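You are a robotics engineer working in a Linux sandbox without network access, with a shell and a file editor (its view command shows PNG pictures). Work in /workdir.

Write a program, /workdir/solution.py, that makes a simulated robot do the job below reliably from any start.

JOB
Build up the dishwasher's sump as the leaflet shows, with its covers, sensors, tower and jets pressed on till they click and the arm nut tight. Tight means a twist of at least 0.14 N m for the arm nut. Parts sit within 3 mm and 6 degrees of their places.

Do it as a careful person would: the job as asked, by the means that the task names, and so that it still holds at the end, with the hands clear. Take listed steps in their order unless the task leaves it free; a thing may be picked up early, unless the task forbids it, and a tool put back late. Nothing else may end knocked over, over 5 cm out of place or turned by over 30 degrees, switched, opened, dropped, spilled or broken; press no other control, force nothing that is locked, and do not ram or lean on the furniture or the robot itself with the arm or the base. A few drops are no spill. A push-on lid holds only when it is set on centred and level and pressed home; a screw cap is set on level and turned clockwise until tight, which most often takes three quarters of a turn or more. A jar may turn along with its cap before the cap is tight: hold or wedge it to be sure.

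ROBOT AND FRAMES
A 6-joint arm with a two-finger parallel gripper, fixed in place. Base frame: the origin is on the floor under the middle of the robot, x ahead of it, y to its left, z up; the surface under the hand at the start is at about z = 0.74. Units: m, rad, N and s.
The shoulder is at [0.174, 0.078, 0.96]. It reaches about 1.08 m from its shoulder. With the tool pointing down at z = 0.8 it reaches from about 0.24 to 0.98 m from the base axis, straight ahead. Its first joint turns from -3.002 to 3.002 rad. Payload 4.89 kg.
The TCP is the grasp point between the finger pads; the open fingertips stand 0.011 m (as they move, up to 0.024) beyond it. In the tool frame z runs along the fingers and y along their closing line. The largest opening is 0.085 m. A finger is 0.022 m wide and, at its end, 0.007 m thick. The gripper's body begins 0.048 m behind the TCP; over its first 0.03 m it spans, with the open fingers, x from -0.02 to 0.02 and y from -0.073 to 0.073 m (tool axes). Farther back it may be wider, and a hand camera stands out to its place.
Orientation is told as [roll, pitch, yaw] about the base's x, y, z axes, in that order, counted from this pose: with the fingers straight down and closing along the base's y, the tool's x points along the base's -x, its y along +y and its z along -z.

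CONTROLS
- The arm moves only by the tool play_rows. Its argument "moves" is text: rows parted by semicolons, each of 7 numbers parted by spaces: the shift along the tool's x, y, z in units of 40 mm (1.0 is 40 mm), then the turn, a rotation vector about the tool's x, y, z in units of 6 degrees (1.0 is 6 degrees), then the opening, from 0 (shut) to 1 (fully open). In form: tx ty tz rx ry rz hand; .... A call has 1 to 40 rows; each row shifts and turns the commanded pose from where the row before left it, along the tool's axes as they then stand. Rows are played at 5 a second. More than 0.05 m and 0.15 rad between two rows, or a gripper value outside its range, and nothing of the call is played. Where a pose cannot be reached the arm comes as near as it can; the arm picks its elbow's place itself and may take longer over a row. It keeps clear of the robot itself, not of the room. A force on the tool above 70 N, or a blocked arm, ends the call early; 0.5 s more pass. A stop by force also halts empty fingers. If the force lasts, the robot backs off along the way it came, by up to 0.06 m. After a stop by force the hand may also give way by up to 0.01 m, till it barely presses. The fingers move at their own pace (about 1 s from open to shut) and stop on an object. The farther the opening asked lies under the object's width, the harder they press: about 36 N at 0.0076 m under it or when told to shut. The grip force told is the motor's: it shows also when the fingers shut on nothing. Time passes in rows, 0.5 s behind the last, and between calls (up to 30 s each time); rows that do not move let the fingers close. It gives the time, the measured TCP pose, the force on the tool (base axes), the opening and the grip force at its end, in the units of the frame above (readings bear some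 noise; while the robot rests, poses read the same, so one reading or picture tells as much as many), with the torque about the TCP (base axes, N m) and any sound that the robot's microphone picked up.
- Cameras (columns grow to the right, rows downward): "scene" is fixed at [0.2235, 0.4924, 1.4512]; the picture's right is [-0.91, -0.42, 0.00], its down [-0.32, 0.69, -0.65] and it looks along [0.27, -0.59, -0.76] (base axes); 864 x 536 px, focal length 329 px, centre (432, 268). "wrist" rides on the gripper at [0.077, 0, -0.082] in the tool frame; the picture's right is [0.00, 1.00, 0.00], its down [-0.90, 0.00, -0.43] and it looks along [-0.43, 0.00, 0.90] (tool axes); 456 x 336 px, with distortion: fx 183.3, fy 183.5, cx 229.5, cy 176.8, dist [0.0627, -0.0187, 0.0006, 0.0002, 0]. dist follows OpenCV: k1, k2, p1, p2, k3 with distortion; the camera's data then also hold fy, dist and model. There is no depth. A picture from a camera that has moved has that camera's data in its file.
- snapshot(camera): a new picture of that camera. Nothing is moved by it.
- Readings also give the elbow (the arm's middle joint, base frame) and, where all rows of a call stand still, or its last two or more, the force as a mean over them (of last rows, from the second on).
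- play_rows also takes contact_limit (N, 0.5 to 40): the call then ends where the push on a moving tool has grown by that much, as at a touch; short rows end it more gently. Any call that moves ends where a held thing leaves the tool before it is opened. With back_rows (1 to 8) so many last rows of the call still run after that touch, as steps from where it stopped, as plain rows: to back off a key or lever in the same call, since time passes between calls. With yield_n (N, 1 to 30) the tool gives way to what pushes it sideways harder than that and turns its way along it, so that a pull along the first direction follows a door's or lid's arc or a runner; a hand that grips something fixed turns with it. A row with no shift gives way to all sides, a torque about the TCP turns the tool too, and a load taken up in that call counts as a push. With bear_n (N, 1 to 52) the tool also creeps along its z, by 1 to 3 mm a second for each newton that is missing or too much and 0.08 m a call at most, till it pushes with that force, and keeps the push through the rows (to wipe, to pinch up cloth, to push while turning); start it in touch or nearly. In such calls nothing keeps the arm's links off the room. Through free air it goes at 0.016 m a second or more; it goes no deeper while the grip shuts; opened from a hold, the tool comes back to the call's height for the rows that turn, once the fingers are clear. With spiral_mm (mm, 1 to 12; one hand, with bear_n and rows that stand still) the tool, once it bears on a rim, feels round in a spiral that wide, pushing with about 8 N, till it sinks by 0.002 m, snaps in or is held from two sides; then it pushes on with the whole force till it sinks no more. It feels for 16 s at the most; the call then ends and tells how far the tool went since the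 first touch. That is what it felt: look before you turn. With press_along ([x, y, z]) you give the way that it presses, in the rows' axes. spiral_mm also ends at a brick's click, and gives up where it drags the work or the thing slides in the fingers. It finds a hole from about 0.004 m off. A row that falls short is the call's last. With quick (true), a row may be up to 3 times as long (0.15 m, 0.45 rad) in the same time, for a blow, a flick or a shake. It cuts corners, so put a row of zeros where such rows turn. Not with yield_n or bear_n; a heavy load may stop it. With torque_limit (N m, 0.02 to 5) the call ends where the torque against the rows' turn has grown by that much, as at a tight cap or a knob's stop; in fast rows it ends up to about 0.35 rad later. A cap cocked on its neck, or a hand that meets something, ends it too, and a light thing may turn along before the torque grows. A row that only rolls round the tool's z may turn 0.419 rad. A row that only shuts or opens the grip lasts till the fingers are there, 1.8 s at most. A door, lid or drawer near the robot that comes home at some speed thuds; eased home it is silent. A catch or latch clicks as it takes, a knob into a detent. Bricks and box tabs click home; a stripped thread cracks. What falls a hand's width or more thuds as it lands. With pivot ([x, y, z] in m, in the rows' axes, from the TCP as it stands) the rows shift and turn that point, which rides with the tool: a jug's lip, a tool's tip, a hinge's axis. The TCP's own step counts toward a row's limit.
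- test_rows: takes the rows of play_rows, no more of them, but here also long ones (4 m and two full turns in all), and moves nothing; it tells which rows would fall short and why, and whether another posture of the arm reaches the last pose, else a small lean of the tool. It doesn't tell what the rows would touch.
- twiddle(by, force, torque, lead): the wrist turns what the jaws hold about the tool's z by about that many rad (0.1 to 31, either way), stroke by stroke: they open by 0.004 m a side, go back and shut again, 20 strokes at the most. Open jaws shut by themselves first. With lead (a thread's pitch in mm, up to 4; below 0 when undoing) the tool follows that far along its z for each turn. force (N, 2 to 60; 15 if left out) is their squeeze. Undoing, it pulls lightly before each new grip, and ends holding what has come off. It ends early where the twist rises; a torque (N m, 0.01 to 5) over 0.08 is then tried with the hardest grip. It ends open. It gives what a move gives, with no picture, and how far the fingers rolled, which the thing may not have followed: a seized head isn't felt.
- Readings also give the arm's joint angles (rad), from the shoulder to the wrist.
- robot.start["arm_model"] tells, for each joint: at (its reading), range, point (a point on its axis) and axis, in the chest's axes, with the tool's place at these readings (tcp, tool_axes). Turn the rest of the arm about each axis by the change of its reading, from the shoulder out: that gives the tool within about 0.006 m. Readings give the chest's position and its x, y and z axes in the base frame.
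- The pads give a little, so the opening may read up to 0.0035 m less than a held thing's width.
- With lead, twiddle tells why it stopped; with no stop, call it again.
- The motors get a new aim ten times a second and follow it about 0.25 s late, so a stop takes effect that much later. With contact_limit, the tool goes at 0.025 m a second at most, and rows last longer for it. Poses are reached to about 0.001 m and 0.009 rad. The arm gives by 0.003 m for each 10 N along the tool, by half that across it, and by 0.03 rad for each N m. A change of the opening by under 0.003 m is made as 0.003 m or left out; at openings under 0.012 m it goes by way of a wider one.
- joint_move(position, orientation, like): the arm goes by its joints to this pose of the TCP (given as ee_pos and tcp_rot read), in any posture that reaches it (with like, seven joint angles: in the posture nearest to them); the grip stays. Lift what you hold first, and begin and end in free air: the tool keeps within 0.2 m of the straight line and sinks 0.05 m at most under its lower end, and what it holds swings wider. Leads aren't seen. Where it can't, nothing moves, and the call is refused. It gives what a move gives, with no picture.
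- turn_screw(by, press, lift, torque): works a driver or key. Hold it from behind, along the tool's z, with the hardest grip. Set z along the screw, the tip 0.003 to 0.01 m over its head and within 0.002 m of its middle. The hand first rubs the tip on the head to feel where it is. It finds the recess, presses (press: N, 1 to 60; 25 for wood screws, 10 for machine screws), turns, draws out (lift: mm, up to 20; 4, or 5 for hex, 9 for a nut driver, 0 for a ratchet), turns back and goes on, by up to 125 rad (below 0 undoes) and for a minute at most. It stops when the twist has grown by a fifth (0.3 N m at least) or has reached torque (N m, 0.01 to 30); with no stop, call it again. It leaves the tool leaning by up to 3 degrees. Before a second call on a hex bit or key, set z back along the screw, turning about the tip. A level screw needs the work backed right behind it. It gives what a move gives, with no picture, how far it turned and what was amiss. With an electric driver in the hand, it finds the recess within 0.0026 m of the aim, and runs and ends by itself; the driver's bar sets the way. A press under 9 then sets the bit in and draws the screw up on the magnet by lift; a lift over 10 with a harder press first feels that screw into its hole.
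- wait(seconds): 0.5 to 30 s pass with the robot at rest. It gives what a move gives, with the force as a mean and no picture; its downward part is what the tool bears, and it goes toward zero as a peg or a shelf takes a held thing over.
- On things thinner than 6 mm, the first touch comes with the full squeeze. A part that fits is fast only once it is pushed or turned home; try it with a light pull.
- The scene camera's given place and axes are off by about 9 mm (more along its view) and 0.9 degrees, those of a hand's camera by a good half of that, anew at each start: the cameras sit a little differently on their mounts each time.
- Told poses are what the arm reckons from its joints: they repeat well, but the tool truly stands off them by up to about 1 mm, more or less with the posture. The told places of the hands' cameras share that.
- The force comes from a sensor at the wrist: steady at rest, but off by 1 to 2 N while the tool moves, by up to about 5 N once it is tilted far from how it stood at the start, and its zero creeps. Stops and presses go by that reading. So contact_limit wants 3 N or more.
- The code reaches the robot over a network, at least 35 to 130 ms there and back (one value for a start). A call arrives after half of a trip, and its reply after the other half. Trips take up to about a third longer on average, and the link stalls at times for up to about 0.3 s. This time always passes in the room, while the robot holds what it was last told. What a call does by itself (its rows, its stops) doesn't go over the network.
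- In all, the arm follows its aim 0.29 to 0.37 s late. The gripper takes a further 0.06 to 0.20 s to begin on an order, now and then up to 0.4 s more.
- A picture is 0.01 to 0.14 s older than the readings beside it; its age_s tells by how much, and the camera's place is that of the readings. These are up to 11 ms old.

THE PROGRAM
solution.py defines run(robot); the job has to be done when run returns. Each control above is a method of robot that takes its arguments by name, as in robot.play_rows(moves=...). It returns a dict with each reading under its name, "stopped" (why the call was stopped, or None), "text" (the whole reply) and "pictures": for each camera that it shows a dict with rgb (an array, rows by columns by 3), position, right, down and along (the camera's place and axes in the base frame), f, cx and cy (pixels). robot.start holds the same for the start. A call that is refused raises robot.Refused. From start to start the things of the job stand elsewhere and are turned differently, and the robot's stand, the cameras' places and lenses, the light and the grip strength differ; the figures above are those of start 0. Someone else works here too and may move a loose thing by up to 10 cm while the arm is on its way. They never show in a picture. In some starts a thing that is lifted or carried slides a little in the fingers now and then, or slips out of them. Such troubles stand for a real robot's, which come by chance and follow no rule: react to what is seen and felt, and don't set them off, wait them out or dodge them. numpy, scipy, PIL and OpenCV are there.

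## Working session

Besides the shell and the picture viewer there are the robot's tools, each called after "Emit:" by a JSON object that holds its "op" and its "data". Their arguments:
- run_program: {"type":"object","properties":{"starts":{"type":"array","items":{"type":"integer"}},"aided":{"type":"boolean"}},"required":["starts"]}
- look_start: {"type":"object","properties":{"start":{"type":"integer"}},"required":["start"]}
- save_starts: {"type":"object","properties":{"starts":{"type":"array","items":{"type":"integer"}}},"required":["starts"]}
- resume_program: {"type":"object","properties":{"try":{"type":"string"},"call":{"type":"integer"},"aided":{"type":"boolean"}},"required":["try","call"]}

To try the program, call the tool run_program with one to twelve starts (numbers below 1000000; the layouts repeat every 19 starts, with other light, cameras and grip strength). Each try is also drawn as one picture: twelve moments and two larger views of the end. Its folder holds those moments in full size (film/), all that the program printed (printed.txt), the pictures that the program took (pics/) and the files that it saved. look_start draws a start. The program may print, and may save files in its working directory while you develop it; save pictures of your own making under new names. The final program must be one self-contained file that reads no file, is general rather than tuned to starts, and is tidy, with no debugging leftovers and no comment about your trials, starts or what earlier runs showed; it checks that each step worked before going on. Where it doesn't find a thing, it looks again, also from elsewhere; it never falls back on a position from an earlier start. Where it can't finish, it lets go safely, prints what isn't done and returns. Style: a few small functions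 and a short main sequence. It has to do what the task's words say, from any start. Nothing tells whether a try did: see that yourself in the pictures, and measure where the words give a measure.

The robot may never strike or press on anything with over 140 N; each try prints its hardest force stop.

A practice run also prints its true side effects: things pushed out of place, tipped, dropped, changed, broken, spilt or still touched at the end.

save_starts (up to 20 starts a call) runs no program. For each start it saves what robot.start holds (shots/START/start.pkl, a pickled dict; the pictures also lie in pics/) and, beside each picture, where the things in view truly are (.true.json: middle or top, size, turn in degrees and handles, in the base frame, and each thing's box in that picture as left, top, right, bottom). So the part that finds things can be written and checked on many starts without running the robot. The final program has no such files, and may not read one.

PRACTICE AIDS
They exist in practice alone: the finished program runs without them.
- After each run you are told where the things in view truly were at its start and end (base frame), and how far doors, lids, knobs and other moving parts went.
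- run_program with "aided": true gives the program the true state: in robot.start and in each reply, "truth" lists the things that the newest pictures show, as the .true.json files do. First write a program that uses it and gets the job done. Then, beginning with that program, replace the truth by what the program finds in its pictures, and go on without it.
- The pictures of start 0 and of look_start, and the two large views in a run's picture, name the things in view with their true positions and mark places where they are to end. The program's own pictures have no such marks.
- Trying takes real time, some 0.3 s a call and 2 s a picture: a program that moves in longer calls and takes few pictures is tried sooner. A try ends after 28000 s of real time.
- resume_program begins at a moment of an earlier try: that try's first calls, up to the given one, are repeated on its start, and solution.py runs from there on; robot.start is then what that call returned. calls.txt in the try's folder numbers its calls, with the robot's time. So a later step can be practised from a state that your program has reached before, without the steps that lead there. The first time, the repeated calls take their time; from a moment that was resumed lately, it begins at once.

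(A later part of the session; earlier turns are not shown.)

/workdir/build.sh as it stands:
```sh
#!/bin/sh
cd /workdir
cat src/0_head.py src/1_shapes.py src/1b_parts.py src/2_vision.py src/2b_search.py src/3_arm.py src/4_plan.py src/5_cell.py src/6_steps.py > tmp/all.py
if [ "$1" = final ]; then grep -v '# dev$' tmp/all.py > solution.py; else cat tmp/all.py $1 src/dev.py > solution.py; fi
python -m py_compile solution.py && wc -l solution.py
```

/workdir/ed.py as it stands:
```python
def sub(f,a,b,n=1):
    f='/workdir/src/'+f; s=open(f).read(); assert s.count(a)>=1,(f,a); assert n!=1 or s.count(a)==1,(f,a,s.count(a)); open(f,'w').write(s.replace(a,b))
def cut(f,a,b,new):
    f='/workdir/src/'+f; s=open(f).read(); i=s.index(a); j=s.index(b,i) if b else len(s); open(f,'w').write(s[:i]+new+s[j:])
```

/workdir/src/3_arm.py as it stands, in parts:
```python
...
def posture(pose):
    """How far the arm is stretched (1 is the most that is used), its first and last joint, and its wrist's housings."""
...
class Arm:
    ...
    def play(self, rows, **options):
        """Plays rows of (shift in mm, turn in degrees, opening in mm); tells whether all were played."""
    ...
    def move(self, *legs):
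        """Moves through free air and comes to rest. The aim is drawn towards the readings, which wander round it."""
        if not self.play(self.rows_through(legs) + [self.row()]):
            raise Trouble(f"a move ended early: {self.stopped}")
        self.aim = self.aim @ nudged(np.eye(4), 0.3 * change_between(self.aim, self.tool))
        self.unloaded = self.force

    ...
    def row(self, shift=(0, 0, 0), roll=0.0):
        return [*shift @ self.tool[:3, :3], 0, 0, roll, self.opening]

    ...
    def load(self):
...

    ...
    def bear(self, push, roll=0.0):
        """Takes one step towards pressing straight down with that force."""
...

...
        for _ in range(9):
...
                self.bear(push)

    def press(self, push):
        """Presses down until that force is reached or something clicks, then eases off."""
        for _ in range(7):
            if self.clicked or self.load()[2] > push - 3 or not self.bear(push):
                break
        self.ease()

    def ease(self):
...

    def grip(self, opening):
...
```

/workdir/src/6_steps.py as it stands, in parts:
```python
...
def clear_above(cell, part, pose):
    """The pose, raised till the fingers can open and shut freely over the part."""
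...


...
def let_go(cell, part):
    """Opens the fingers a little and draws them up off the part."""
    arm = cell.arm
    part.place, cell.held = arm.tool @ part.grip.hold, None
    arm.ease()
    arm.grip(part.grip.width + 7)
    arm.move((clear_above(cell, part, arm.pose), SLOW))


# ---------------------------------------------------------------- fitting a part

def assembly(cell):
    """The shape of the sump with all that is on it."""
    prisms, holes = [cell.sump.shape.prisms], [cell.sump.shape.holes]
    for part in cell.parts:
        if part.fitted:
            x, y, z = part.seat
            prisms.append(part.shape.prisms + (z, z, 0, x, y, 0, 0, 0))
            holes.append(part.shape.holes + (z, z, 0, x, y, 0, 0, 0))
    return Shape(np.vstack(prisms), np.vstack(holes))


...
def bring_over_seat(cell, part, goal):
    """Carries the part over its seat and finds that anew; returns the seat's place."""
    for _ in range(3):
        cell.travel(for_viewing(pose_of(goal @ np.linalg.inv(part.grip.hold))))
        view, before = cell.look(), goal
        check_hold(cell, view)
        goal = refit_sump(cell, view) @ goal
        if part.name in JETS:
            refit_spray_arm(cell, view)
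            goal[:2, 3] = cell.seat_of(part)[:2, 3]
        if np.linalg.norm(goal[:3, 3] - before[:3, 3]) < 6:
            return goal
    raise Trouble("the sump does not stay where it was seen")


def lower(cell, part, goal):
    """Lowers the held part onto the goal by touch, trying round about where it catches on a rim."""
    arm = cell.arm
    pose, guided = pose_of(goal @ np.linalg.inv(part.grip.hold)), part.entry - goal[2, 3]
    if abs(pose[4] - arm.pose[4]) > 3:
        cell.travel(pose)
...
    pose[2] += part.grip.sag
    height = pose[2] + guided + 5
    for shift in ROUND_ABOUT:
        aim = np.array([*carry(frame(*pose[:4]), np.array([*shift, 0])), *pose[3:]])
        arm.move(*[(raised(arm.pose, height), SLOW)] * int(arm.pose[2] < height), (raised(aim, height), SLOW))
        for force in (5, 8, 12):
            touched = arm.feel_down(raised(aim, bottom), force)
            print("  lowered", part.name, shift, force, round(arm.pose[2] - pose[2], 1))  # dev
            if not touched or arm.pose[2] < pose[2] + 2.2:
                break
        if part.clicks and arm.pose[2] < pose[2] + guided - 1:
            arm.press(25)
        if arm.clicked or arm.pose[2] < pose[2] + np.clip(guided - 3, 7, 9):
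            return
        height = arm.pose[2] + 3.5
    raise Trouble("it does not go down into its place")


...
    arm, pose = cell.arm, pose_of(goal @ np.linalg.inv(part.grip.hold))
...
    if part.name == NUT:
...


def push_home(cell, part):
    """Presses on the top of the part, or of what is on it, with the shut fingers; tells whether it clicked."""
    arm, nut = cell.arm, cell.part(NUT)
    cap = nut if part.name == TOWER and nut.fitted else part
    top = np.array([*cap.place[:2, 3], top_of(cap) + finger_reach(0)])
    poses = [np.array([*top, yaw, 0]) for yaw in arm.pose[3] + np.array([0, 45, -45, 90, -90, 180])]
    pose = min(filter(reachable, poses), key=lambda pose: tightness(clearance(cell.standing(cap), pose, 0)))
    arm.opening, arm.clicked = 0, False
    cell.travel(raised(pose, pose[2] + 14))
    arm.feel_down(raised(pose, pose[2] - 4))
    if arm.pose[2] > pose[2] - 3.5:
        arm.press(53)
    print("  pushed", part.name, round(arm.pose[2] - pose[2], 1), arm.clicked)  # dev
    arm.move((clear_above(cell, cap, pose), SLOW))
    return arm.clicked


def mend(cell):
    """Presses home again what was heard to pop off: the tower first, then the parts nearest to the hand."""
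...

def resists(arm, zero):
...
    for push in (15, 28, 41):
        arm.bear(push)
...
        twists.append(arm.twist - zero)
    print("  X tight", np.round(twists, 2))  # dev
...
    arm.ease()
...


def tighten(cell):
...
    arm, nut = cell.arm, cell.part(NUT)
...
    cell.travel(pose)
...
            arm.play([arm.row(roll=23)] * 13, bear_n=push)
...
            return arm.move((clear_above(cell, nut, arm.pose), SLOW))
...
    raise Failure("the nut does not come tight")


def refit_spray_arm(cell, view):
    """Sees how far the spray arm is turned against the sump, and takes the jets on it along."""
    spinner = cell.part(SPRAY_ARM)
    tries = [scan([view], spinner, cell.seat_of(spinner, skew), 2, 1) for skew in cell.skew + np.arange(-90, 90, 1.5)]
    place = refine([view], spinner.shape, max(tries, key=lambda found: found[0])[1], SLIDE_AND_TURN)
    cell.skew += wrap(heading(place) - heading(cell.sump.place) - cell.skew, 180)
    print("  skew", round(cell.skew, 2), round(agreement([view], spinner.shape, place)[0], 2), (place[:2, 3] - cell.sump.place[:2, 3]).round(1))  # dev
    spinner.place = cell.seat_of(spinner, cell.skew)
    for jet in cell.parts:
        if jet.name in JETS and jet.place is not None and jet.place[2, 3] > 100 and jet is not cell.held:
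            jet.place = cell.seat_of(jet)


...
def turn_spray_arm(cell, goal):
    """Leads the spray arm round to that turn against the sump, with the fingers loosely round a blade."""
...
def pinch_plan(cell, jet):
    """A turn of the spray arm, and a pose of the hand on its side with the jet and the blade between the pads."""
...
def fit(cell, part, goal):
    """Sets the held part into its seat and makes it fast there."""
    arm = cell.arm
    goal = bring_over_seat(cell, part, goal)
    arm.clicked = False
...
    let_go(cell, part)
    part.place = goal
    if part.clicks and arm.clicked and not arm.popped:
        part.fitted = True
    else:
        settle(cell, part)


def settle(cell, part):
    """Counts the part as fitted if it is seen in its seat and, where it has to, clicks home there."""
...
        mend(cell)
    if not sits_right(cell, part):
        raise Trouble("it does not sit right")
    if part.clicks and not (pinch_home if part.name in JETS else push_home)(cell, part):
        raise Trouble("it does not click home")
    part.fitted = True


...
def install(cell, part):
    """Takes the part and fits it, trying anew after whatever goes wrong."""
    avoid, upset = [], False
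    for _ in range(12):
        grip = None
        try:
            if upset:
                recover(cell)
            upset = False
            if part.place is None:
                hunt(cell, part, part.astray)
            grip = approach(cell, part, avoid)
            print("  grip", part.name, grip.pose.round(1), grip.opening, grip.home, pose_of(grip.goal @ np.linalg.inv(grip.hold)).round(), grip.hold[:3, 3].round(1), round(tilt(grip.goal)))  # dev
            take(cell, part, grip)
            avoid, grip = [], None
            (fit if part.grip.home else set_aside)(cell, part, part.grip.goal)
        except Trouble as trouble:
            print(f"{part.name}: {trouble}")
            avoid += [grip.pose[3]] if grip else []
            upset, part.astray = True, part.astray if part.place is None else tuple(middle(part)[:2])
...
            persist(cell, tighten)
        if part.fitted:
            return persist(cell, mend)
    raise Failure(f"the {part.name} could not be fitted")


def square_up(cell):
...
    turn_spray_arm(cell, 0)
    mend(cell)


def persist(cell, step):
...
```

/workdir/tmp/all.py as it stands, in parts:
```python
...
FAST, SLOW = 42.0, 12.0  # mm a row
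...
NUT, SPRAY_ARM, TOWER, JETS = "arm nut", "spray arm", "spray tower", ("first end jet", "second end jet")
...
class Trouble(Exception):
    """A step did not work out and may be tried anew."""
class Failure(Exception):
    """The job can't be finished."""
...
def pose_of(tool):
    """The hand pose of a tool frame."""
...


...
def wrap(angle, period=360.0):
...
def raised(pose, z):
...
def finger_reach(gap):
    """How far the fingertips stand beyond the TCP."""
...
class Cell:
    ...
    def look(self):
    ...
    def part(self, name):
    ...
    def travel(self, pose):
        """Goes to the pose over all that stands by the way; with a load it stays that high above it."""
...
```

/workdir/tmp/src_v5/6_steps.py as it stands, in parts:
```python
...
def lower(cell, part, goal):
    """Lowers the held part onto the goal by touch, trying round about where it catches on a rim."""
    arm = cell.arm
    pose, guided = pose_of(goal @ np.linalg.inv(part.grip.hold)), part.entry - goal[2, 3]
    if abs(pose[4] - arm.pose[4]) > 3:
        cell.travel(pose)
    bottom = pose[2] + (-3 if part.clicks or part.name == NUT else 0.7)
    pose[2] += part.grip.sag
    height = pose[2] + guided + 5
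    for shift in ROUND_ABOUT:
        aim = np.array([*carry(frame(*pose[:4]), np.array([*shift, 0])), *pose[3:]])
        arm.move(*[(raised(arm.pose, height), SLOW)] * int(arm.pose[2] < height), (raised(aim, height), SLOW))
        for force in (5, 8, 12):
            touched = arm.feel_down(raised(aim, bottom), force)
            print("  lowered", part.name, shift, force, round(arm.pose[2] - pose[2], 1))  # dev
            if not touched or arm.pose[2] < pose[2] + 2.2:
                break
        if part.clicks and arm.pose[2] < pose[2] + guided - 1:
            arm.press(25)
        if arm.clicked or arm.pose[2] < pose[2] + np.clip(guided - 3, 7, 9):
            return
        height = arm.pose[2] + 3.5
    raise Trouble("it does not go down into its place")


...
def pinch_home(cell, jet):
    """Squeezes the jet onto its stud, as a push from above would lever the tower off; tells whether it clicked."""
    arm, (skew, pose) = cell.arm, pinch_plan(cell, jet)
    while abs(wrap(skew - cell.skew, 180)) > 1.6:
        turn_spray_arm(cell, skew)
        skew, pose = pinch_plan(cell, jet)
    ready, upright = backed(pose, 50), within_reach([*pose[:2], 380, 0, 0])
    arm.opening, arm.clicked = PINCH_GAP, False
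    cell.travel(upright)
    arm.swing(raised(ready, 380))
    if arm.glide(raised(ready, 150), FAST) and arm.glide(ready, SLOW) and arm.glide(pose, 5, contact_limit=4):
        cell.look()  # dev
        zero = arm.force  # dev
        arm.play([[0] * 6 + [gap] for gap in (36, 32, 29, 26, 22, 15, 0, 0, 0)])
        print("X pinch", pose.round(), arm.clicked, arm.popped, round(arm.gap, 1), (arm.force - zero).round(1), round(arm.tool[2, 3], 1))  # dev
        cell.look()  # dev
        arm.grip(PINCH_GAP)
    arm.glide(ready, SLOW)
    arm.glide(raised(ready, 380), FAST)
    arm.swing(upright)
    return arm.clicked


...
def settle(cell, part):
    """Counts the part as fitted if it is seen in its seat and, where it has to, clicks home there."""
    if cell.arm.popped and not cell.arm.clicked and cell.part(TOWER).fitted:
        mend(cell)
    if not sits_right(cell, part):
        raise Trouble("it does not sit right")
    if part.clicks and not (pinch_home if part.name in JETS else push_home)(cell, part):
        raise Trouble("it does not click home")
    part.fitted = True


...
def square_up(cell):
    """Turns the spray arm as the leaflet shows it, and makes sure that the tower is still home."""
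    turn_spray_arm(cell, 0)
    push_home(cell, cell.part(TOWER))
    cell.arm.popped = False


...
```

```bash
cd /workdir && cat > tmp/e1.py <<'EOF'
import sys; sys.path.insert(0, '/workdir')
from ed import *
sub('3_arm.py', '''    def press(self, push):''', '''    def creep(self, push):
        """Goes down in small steps until it bears with about that small force."""
        for _ in range(9):
            if self.load()[2] < push - 1.2:
                self.bear(push)

    def press(self, push):''')
cut('6_steps.py', 'def resists(arm, zero):', 'def refit_spray_arm(', '''def resists(arm, zero):
    """Turns the nut on under a firm push; tells whether it stands the twist that counts as tight, with a margin."""
    twists = [0]
    for push in (15, 28, 41):
        arm.bear(push)
    while len(twists) < 16 and max(twists) < 0.22:
        arm.bear(46, roll=5)
        twists.append(arm.twist - zero)
    print("  X tight", np.round(twists, 2))  # dev
    arm.bear(20)
    arm.ease()
    return max(twists) > 0.19


def tighten(cell):
    """Spins the nut tight under the fingertips, as a grip would lever the tower off. One that slides on is not fitted."""
    arm, nut = cell.arm, cell.part(NUT)
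    reach, push, sunk = finger_reach(12) + nut.shape.height, 6, np.inf
    pose = np.array([*nut.place[:2, 3], nut.place[2, 3] + reach + 15, 0, 0])
    pose[3], arm.opening = posture(pose)[1] + 160, 12
    cell.travel(pose)
    for _ in range(18):
        arm.move((raised(pose, nut.place[2, 3] + reach + 2.5), 3))
        zero, snug_fit = arm.twist, sunk < 0.6 and nut.place[2, 3] < 113
        arm.creep(4)
        tight = snug_fit and resists(arm, zero)
        if not snug_fit:
            arm.play([arm.row(roll=23)] * 13, bear_n=push)
        sunk = nut.place[2, 3] + reach - arm.pose[2]
        nut.place[2, 3] = max(arm.pose[2] - reach, 110)
        nut.fitted, push = sunk < 4.5, min(push + 3 * (sunk < 0.6), 20)
        print("  X spin", round(nut.place[2, 3], 1), arm.load().round(1), round(arm.twist - zero, 2), push, arm.popped)  # dev
        if tight or not nut.fitted:
            return arm.move((clear_above(cell, nut, arm.pose), SLOW))
        arm.play([arm.row((0, 0, 5)), arm.row()] + [arm.row(roll=-23)] * int((arm.joints[-1] + 165) // 23))
    raise Failure("the nut does not come tight")


''')
sub('6_steps.py', '''    if part.name in JETS:
        pose = pose_of(goal @ np.linalg.inv(part.grip.hold))
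        arm.move((raised(pose, pose[2] + 13), SLOW))
        arm.move((raised(pose, pose[2] + 4), 2))
        cell.look()  # dev
    else:
        lower(cell, part, goal)
    for _ in range(7 * (part.name == NUT)):
        arm.bear(12, roll=30)
''', '''    (perch if part.name in (NUT, *JETS) else lower)(cell, part, goal)
''')
sub('6_steps.py', '''def push_home(cell, part):''', '''def perch(cell, part, goal):
    """Eases the held part onto its stud so lightly that the tower under it stays latched."""
    arm, pose = cell.arm, pose_of(goal @ np.linalg.inv(part.grip.hold))
    arm.move((raised(pose, pose[2] + part.grip.sag + 13), SLOW))
    arm.move((raised(pose, pose[2] + part.grip.sag + (2 if part.name == NUT else 4)), 2))
    if part.name == NUT:
        arm.creep(3)


def push_home(cell, part):''')
sub('6_steps.py', '''(-3 if part.clicks or part.name == NUT else 0.7)''', '''(-3 if part.clicks else 0.7)''')
sub('6_steps.py', '''    if cell.arm.popped and not cell.arm.clicked and cell.part(TOWER).fitted:
''', '''    if not cell.arm.clicked and cell.part(TOWER).fitted and part.name != NUT:
''')
sub('6_steps.py', '''        if part.fitted:
            return persist(cell, mend)
''', '''        if part.fitted and part.name == NUT:
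            persist(cell, tighten)
        if part.fitted:
            return persist(cell, mend)
''')
sub('6_steps.py', '''    """Turns the spray arm as the leaflet shows it, and makes sure that the tower is still home."""
    turn_spray_arm(cell, 0)
    push_home(cell, cell.part(TOWER))
    cell.arm.popped = False
''', '''    """Turns the spray arm as the leaflet shows it."""
    turn_spray_arm(cell, 0)
    mend(cell)
''')
sub('6_steps.py', '''            if part.name == NUT:
                persist(cell, tighten)
            if part.name in (NUT''', '''            if part.name in (NUT''')
sub('6_steps.py', '''    arm, (skew, pose) = cell.arm, pinch_plan(cell, jet)
    while abs(wrap(skew - cell.skew, 180)) > 1.6:
        turn_spray_arm(cell, skew)
        skew, pose = pinch_plan(cell, jet)
''', '''    arm = cell.arm
    for _ in range(4):
        skew, pose = pinch_plan(cell, jet)
        if abs(wrap(skew - cell.skew, 180)) < 0.01:
            break
        turn_spray_arm(cell, skew)
    else:
        raise Trouble("the hand has no room to squeeze it on")
''')
EOF
python tmp/e1.py && ./build.sh && grep -n "def perch" -B22 -A10 src/6_steps.py | head -60; ./log.sh runs/021_start39 140 | sed -n '/#400 /,/#470 /p'
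```

```text
1729 solution.py
192-    pose, guided = pose_of(goal @ np.linalg.inv(part.grip.hold)), part.entry - goal[2, 3]
193-    if abs(pose[4] - arm.pose[4]) > 3:
194-        cell.travel(pose)
195-    bottom = pose[2] + (-3 if part.clicks else 0.7)
196-    pose[2] += part.grip.sag
197-    height = pose[2] + guided + 5
198-    for shift in ROUND_ABOUT:
199-        aim = np.array([*carry(frame(*pose[:4]), np.array([*shift, 0])), *pose[3:]])
200-        arm.move(*[(raised(arm.pose, height), SLOW)] * int(arm.pose[2] < height), (raised(aim, height), SLOW))
201-        for force in (5, 8, 12):
202-            touched = arm.feel_down(raised(aim, bottom), force)
203-            print("  lowered", part.name, shift, force, round(arm.pose[2] - pose[2], 1))  # dev
204-            if not touched or arm.pose[2] < pose[2] + 2.2:
205-                break
206-        if part.clicks and arm.pose[2] < pose[2] + guided - 1:
207-            arm.press(25)
208-        if arm.clicked or arm.pose[2] < pose[2] + np.clip(guided - 3, 7, 9):
209-            return
210-        height = arm.pose[2] + 3.5
211-    raise Trouble("it does not go down into its place")
212-
213-
214:def perch(cell, part, goal):
215-    """Eases the held part onto its stud so lightly that the tower under it stays latched."""
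216-    arm, pose = cell.arm, pose_of(goal @ np.linalg.inv(part.grip.hold))
217-    arm.move((raised(pose, pose[2] + part.grip.sag + 13), SLOW))
218-    arm.move((raised(pose, pose[2] + part.grip.sag + (2 if part.name == NUT else 4)), 2))
219-    if part.name == NUT:
220-        arm.creep(3)
221-
222-
223-def push_home(cell, part):
224-    """Presses on the top of the part, or of what is on it, with the shut fingers; tells whether it clicked."""
   #400 t825 w4877 play n9  p(681.7 390.4 108.2) y115 l0 F[-2.6, -5.5, -0.8] T0.500 g26.5/36 heard: snap
X pinch [683. 390. 108. 115.   0. -90.] True False 26.5 [ 0.2 -0.1  0. ] 108.2
   #401 snapshot
   #402 t827 w4896 play n1  p(681.7 390.4 108.2) y115 l0 F[-2.7, -5.5, -0.8] T0.510 g41.1/0 
   #403 t829 w4903 play n6  p(636.9 368.8 108.4) y115 l0 F[-1.9, -5.5, 0.0] T0.550 g41.6/0 
   #404 t832 w4914 play n8  p(636.5 368.8 380.1) y115 l0 F[-1.9, -5.7, 0.0] T0.560 g41.1/0 
   #405 t836 w4928 join n1 {'position': [0.6826515323032557, 0.3902219306988109, 1.12], 'orientation': [0.0, 0.0, 0.0], 'like': [0.376445624
  swung [ 22.   9.   0. 105. 114.  90.  22.] [22. 33.  0. 50. 83. 90. 21.] [-0.3  0.5  0.4 -0.1  0.1 -0.2]
   #406 t839 w4937 play n9  p(780.8 201.5 170.5) y-65 l0 F[0.6, 0.0, 1.1] T-0.010 g50.4/0 
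   #407 snapshot
  sump 0.44 [-0.1 -0.7] -0.01
  skew 19.63 0.24 [ 0.6 -0.9]
   #408 t842 w4948 play n4  p(780.7 201.5 135.1) y-65 l0 F[0.5, -0.5, 0.5] T-0.010 g50.4/0 
   #409 t844 w4955 play n6 {'contact_limit': 4} p(780.9 201.4 117.0) y-65 l-0 F[0.8, -0.2, 1.3] T0.000 g50.4/0 
   #410 t845 w4959 play n1  p(780.8 201.4 117.1) y-65 l-0 F[0.5, -0.1, 1.2] T-0.010 g33.3/0 
   #411 t848 w4986 play n8  p(751.4 193.5 116.6) y-85 l0 F[0.6, 0.4, 0.8] T-0.020 g33.3/0 
   #412 t849 w5003 play n1  p(751.4 193.5 116.5) y-85 l0 F[1.0, 0.5, 0.5] T-0.010 g28.3/0 
   #413 t851 w5021 play n1  p(751.4 193.5 116.6) y-85 l0 F[0.7, 0.6, 0.4] T-0.010 g45.5/0 
   #414 t852 w5026 play n3  p(751.0 193.5 160.3) y-85 l0 F[0.4, -0.7, 0.0] T-0.020 g45.5/0 
   #415 t853 w5030 play n2  p(751.0 193.5 170.6) y-85 l0 F[0.3, 0.1, 0.6] T-0.020 g50.4/0 
   #416 snapshot
  sump 0.48 [-0.1  0.5] 0.11
  skew 0.91 0.26 [-1.  -0.7]
   #417 t856 w5040 play n4  p(753.4 194.4 135.0) y-84 l0 F[0.8, -0.3, 0.9] T0.000 g50.4/0 
   #418 t858 w5048 play n6 {'contact_limit': 4} p(753.0 193.8 116.3) y-84 l0 F[0.1, 0.2, 1.4] T-0.010 g50.4/0 
   #419 t860 w5053 play n1  p(753.0 193.7 116.2) y-84 l0 F[0.1, -0.1, 1.1] T0.000 g33.5/0 
   #420 t862 w5061 play n8  p(751.1 194.0 116.1) y-85 l0 F[0.4, -0.4, 0.6] T-0.010 g33.5/0 
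   #421 t863 w5074 play n1  p(751.1 194.0 116.0) y-85 l0 F[0.2, -0.2, 0.7] T-0.010 g28.3/0 
   #422 t865 w5088 play n1  p(751.1 194.0 116.1) y-85 l0 F[0.5, -0.6, 0.8] T-0.020 g45.5/0 
   #423 t866 w5093 play n3  p(751.1 193.8 160.3) y-85 l0 F[0.3, -0.2, 0.5] T-0.020 g45.5/0 
   #424 t868 w5098 play n2  p(751.3 193.9 170.2) y-85 l0 F[-0.3, -0.4, 0.5] T-0.030 g50.4/0 
   #425 snapshot
  sump 0.48 [0.3 0.1] -0.04
  skew 0.74 0.24 [-0.9  0. ]
   #426 t870 w5106 play n4  p(752.5 194.5 134.6) y-84 l0 F[0.9, 0.1, 1.2] T0.000 g50.4/0 
   #427 t872 w5113 play n6 {'contact_limit': 4} p(752.9 194.3 116.1) y-84 l0 F[-0.1, 0.3, 0.6] T0.000 g50.4/0 
   #428 t873 w5118 play n1  p(752.8 194.3 116.0) y-84 l0 F[0.0, 0.1, 0.8] T-0.010 g33.5/0 
   #429 t876 w5128 play n8  p(751.0 194.4 116.4) y-85 l0 F[0.3, -0.4, 0.7] T0.000 g33.5/0 
   #430 t878 w5141 play n1  p(751.0 194.3 116.4) y-85 l0 F[0.2, -0.2, 0.9] T0.000 g28.3/0 
   #431 t879 w5155 play n1  p(751.0 194.3 116.4) y-85 l0 F[0.3, -0.2, 1.1] T0.000 g45.5/0 
   #432 t881 w5160 play n3  p(750.9 194.3 160.1) y-85 l0 F[0.3, 0.3, 0.2] T-0.030 g45.5/0 
   #433 t882 w5164 play n2  p(750.7 194.4 169.5) y-85 l0 F[0.1, -0.6, 0.2] T-0.010 g50.4/0 
   #434 snapshot
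  sump 0.48 [-0.3 -0.1] -0.06
  skew 0.92 0.27 [-0.9 -0.9]
   #435 t884 w5174 play n4  p(752.8 194.0 134.3) y-84 l0 F[0.5, -0.7, 0.5] T0.000 g50.4/0 
   #436 t886 w5181 play n6 {'contact_limit': 4} p(752.8 193.9 116.1) y-84 l0 F[0.2, -1.0, 0.9] T-0.010 g50.4/0 
   #437 t888 w5186 play n1  p(752.8 193.9 116.1) y-84 l0 F[0.2, -0.5, 0.9] T0.010 g33.5/0 
   #438 t890 w5194 play n8  p(751.5 194.1 116.1) y-85 l0 F[1.1, -0.1, 1.3] T-0.020 g33.5/0 
   #439 t892 w5208 play n1  p(751.6 194.1 116.1) y-85 l0 F[1.0, -0.2, 1.2] T-0.020 g28.3/2 
   #440 t893 w5224 play n1  p(751.6 194.1 116.1) y-85 l0 F[1.0, -0.2, 1.1] T-0.010 g45.2/0 
   #441 t894 w5229 play n3  p(751.5 194.1 160.3) y-85 l0 F[0.6, -0.4, 0.0] T-0.010 g45.2/0 
   #442 t896 w5233 play n2  p(751.4 194.3 169.6) y-85 l0 F[0.5, -0.4, 0.3] T-0.010 g50.4/0 
   #443 snapshot
  sump 0.48 [0.1 0.3] 0.11
  skew 0.91 0.25 [-1.1 -0.3]
   #444 t898 w5241 play n4  p(752.5 195.0 134.3) y-84 l-0 F[1.1, -0.4, 0.9] T-0.010 g50.4/0 
   #445 t900 w5247 play n6 {'contact_limit': 4} p(753.1 194.3 115.9) y-84 l-0 F[0.8, -0.3, 0.9] T0.000 g50.4/0 
   #446 t902 w5252 play n1  p(753.0 194.3 115.8) y-84 l-0 F[0.8, -0.7, 0.9] T-0.010 g33.3/0 
   #447 t904 w5260 play n8  p(751.9 194.3 116.1) y-85 l-0 F[0.3, -1.0, 0.5] T-0.010 g33.3/0 
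   #448 t905 w5274 play n1  p(751.9 194.2 116.1) y-85 l-0 F[0.4, -0.7, 0.5] T-0.020 g28.3/0 
   #449 t907 w5287 play n1  p(751.9 194.2 116.1) y-85 l-0 F[0.6, -0.7, 0.5] T-0.010 g45.5/0 
   #450 t908 w5292 play n3  p(751.5 194.4 159.4) y-85 l-0 F[0.6, -0.2, 0.4] T-0.030 g45.5/0 
square_up: the spray arm does not stay as it is turned
   #451 t910 w5297 play n1  p(751.5 194.4 159.4) y-85 l-0 F[0.6, 0.2, 0.4] T-0.020 g51.5/0 
   #452 t911 w5302 play n4  p(751.6 194.5 189.4) y-85 l-0 F[0.4, -0.1, -0.4] T-0.010 g51.5/0 
   #453 t913 w5308 play n3  p(751.5 194.3 170.2) y-85 l-0 F[0.9, 0.1, 0.5] T-0.010 g51.5/0 
   #454 snapshot
  sump 0.47 [-0.2 -0.1] -0.07
  skew 0.93 0.21 [-0.6  0.8]
   #455 t915 w5317 play n4  p(752.7 194.0 134.7) y-84 l0 F[-0.1, -0.3, 1.1] T0.000 g51.5/0 
   #456 t917 w5324 play n6 {'contact_limit': 4} p(752.8 194.1 116.4) y-84 l0 F[1.4, -0.2, 0.8] T0.000 g51.5/0 
   #457 t918 w5329 play n1  p(752.8 194.1 116.4) y-84 l0 F[1.4, -0.2, 0.4] T0.000 g33.5/0 
   #458 t921 w5336 play n8  p(751.5 193.9 116.3) y-85 l0 F[1.0, -0.4, 1.2] T-0.010 g33.5/0 
   #459 t923 w5352 play n1  p(751.5 193.9 116.3) y-85 l0 F[0.8, -0.8, 1.4] T0.010 g28.3/0 
   #460 t924 w5365 play n1  p(751.5 193.9 116.3) y-85 l0 F[1.1, -0.5, 1.2] T0.010 g45.5/0 
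   #461 t926 w5370 play n3  p(751.2 193.6 160.8) y-85 l0 F[0.5, -0.3, -0.1] T-0.020 g45.5/0 
   #462 t927 w5374 play n2  p(751.0 193.8 170.1) y-85 l0 F[0.6, -0.3, 0.0] T-0.010 g50.4/0 
   #463 snapshot
  sump 0.48 [ 0.1 -0.1] 0.04
  skew 0.85 0.24 [-0.8  0.5]
   #464 t929 w5383 play n4  p(752.4 193.9 134.9) y-84 l0 F[0.8, -0.8, 0.8] T0.010 g50.4/0 
   #465 t931 w5390 play n6 {'contact_limit': 4} p(752.5 194.1 116.0) y-84 l0 F[0.8, -0.5, 0.7] T0.000 g50.4/0 
   #466 t933 w5394 play n1  p(752.4 194.1 116.0) y-84 l0 F[0.7, -0.9, 0.6] T0.010 g33.5/0 
   #467 t935 w5402 play n8  p(751.3 194.4 116.2) y-85 l0 F[0.9, -0.5, 0.5] T-0.020 g33.5/0 
   #468 t936 w5415 play n1  p(751.3 194.4 116.2) y-85 l0 F[0.9, -0.3, 0.5] T-0.010 g28.3/0 
   #469 t938 w5430 play n1  p(751.3 194.4 116.2) y-85 l0 F[0.8, -0.3, 0.5] T-0.020 g45.5/0 
   #470 t939 w5435 play n3  p(751.1 194.3 160.1) y-85 l0 F[0.7, -0.4, -0.3] T-0.030 g45.5/0 
```

```bash
cd /workdir && python - <<'EOF'
from ed import *
sub('6_steps.py', "if abs(wrap(skew - cell.skew, 180)) < 0.01:", "if abs(wrap(skew - cell.skew, 180)) < 1.6:")
EOF
./build.sh && free -m
```

```text
1729 solution.py
               total        used        free      shared  buff/cache   available
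Mem:            3984         328        3718          13         122        3655
Swap:              0           0           0
```

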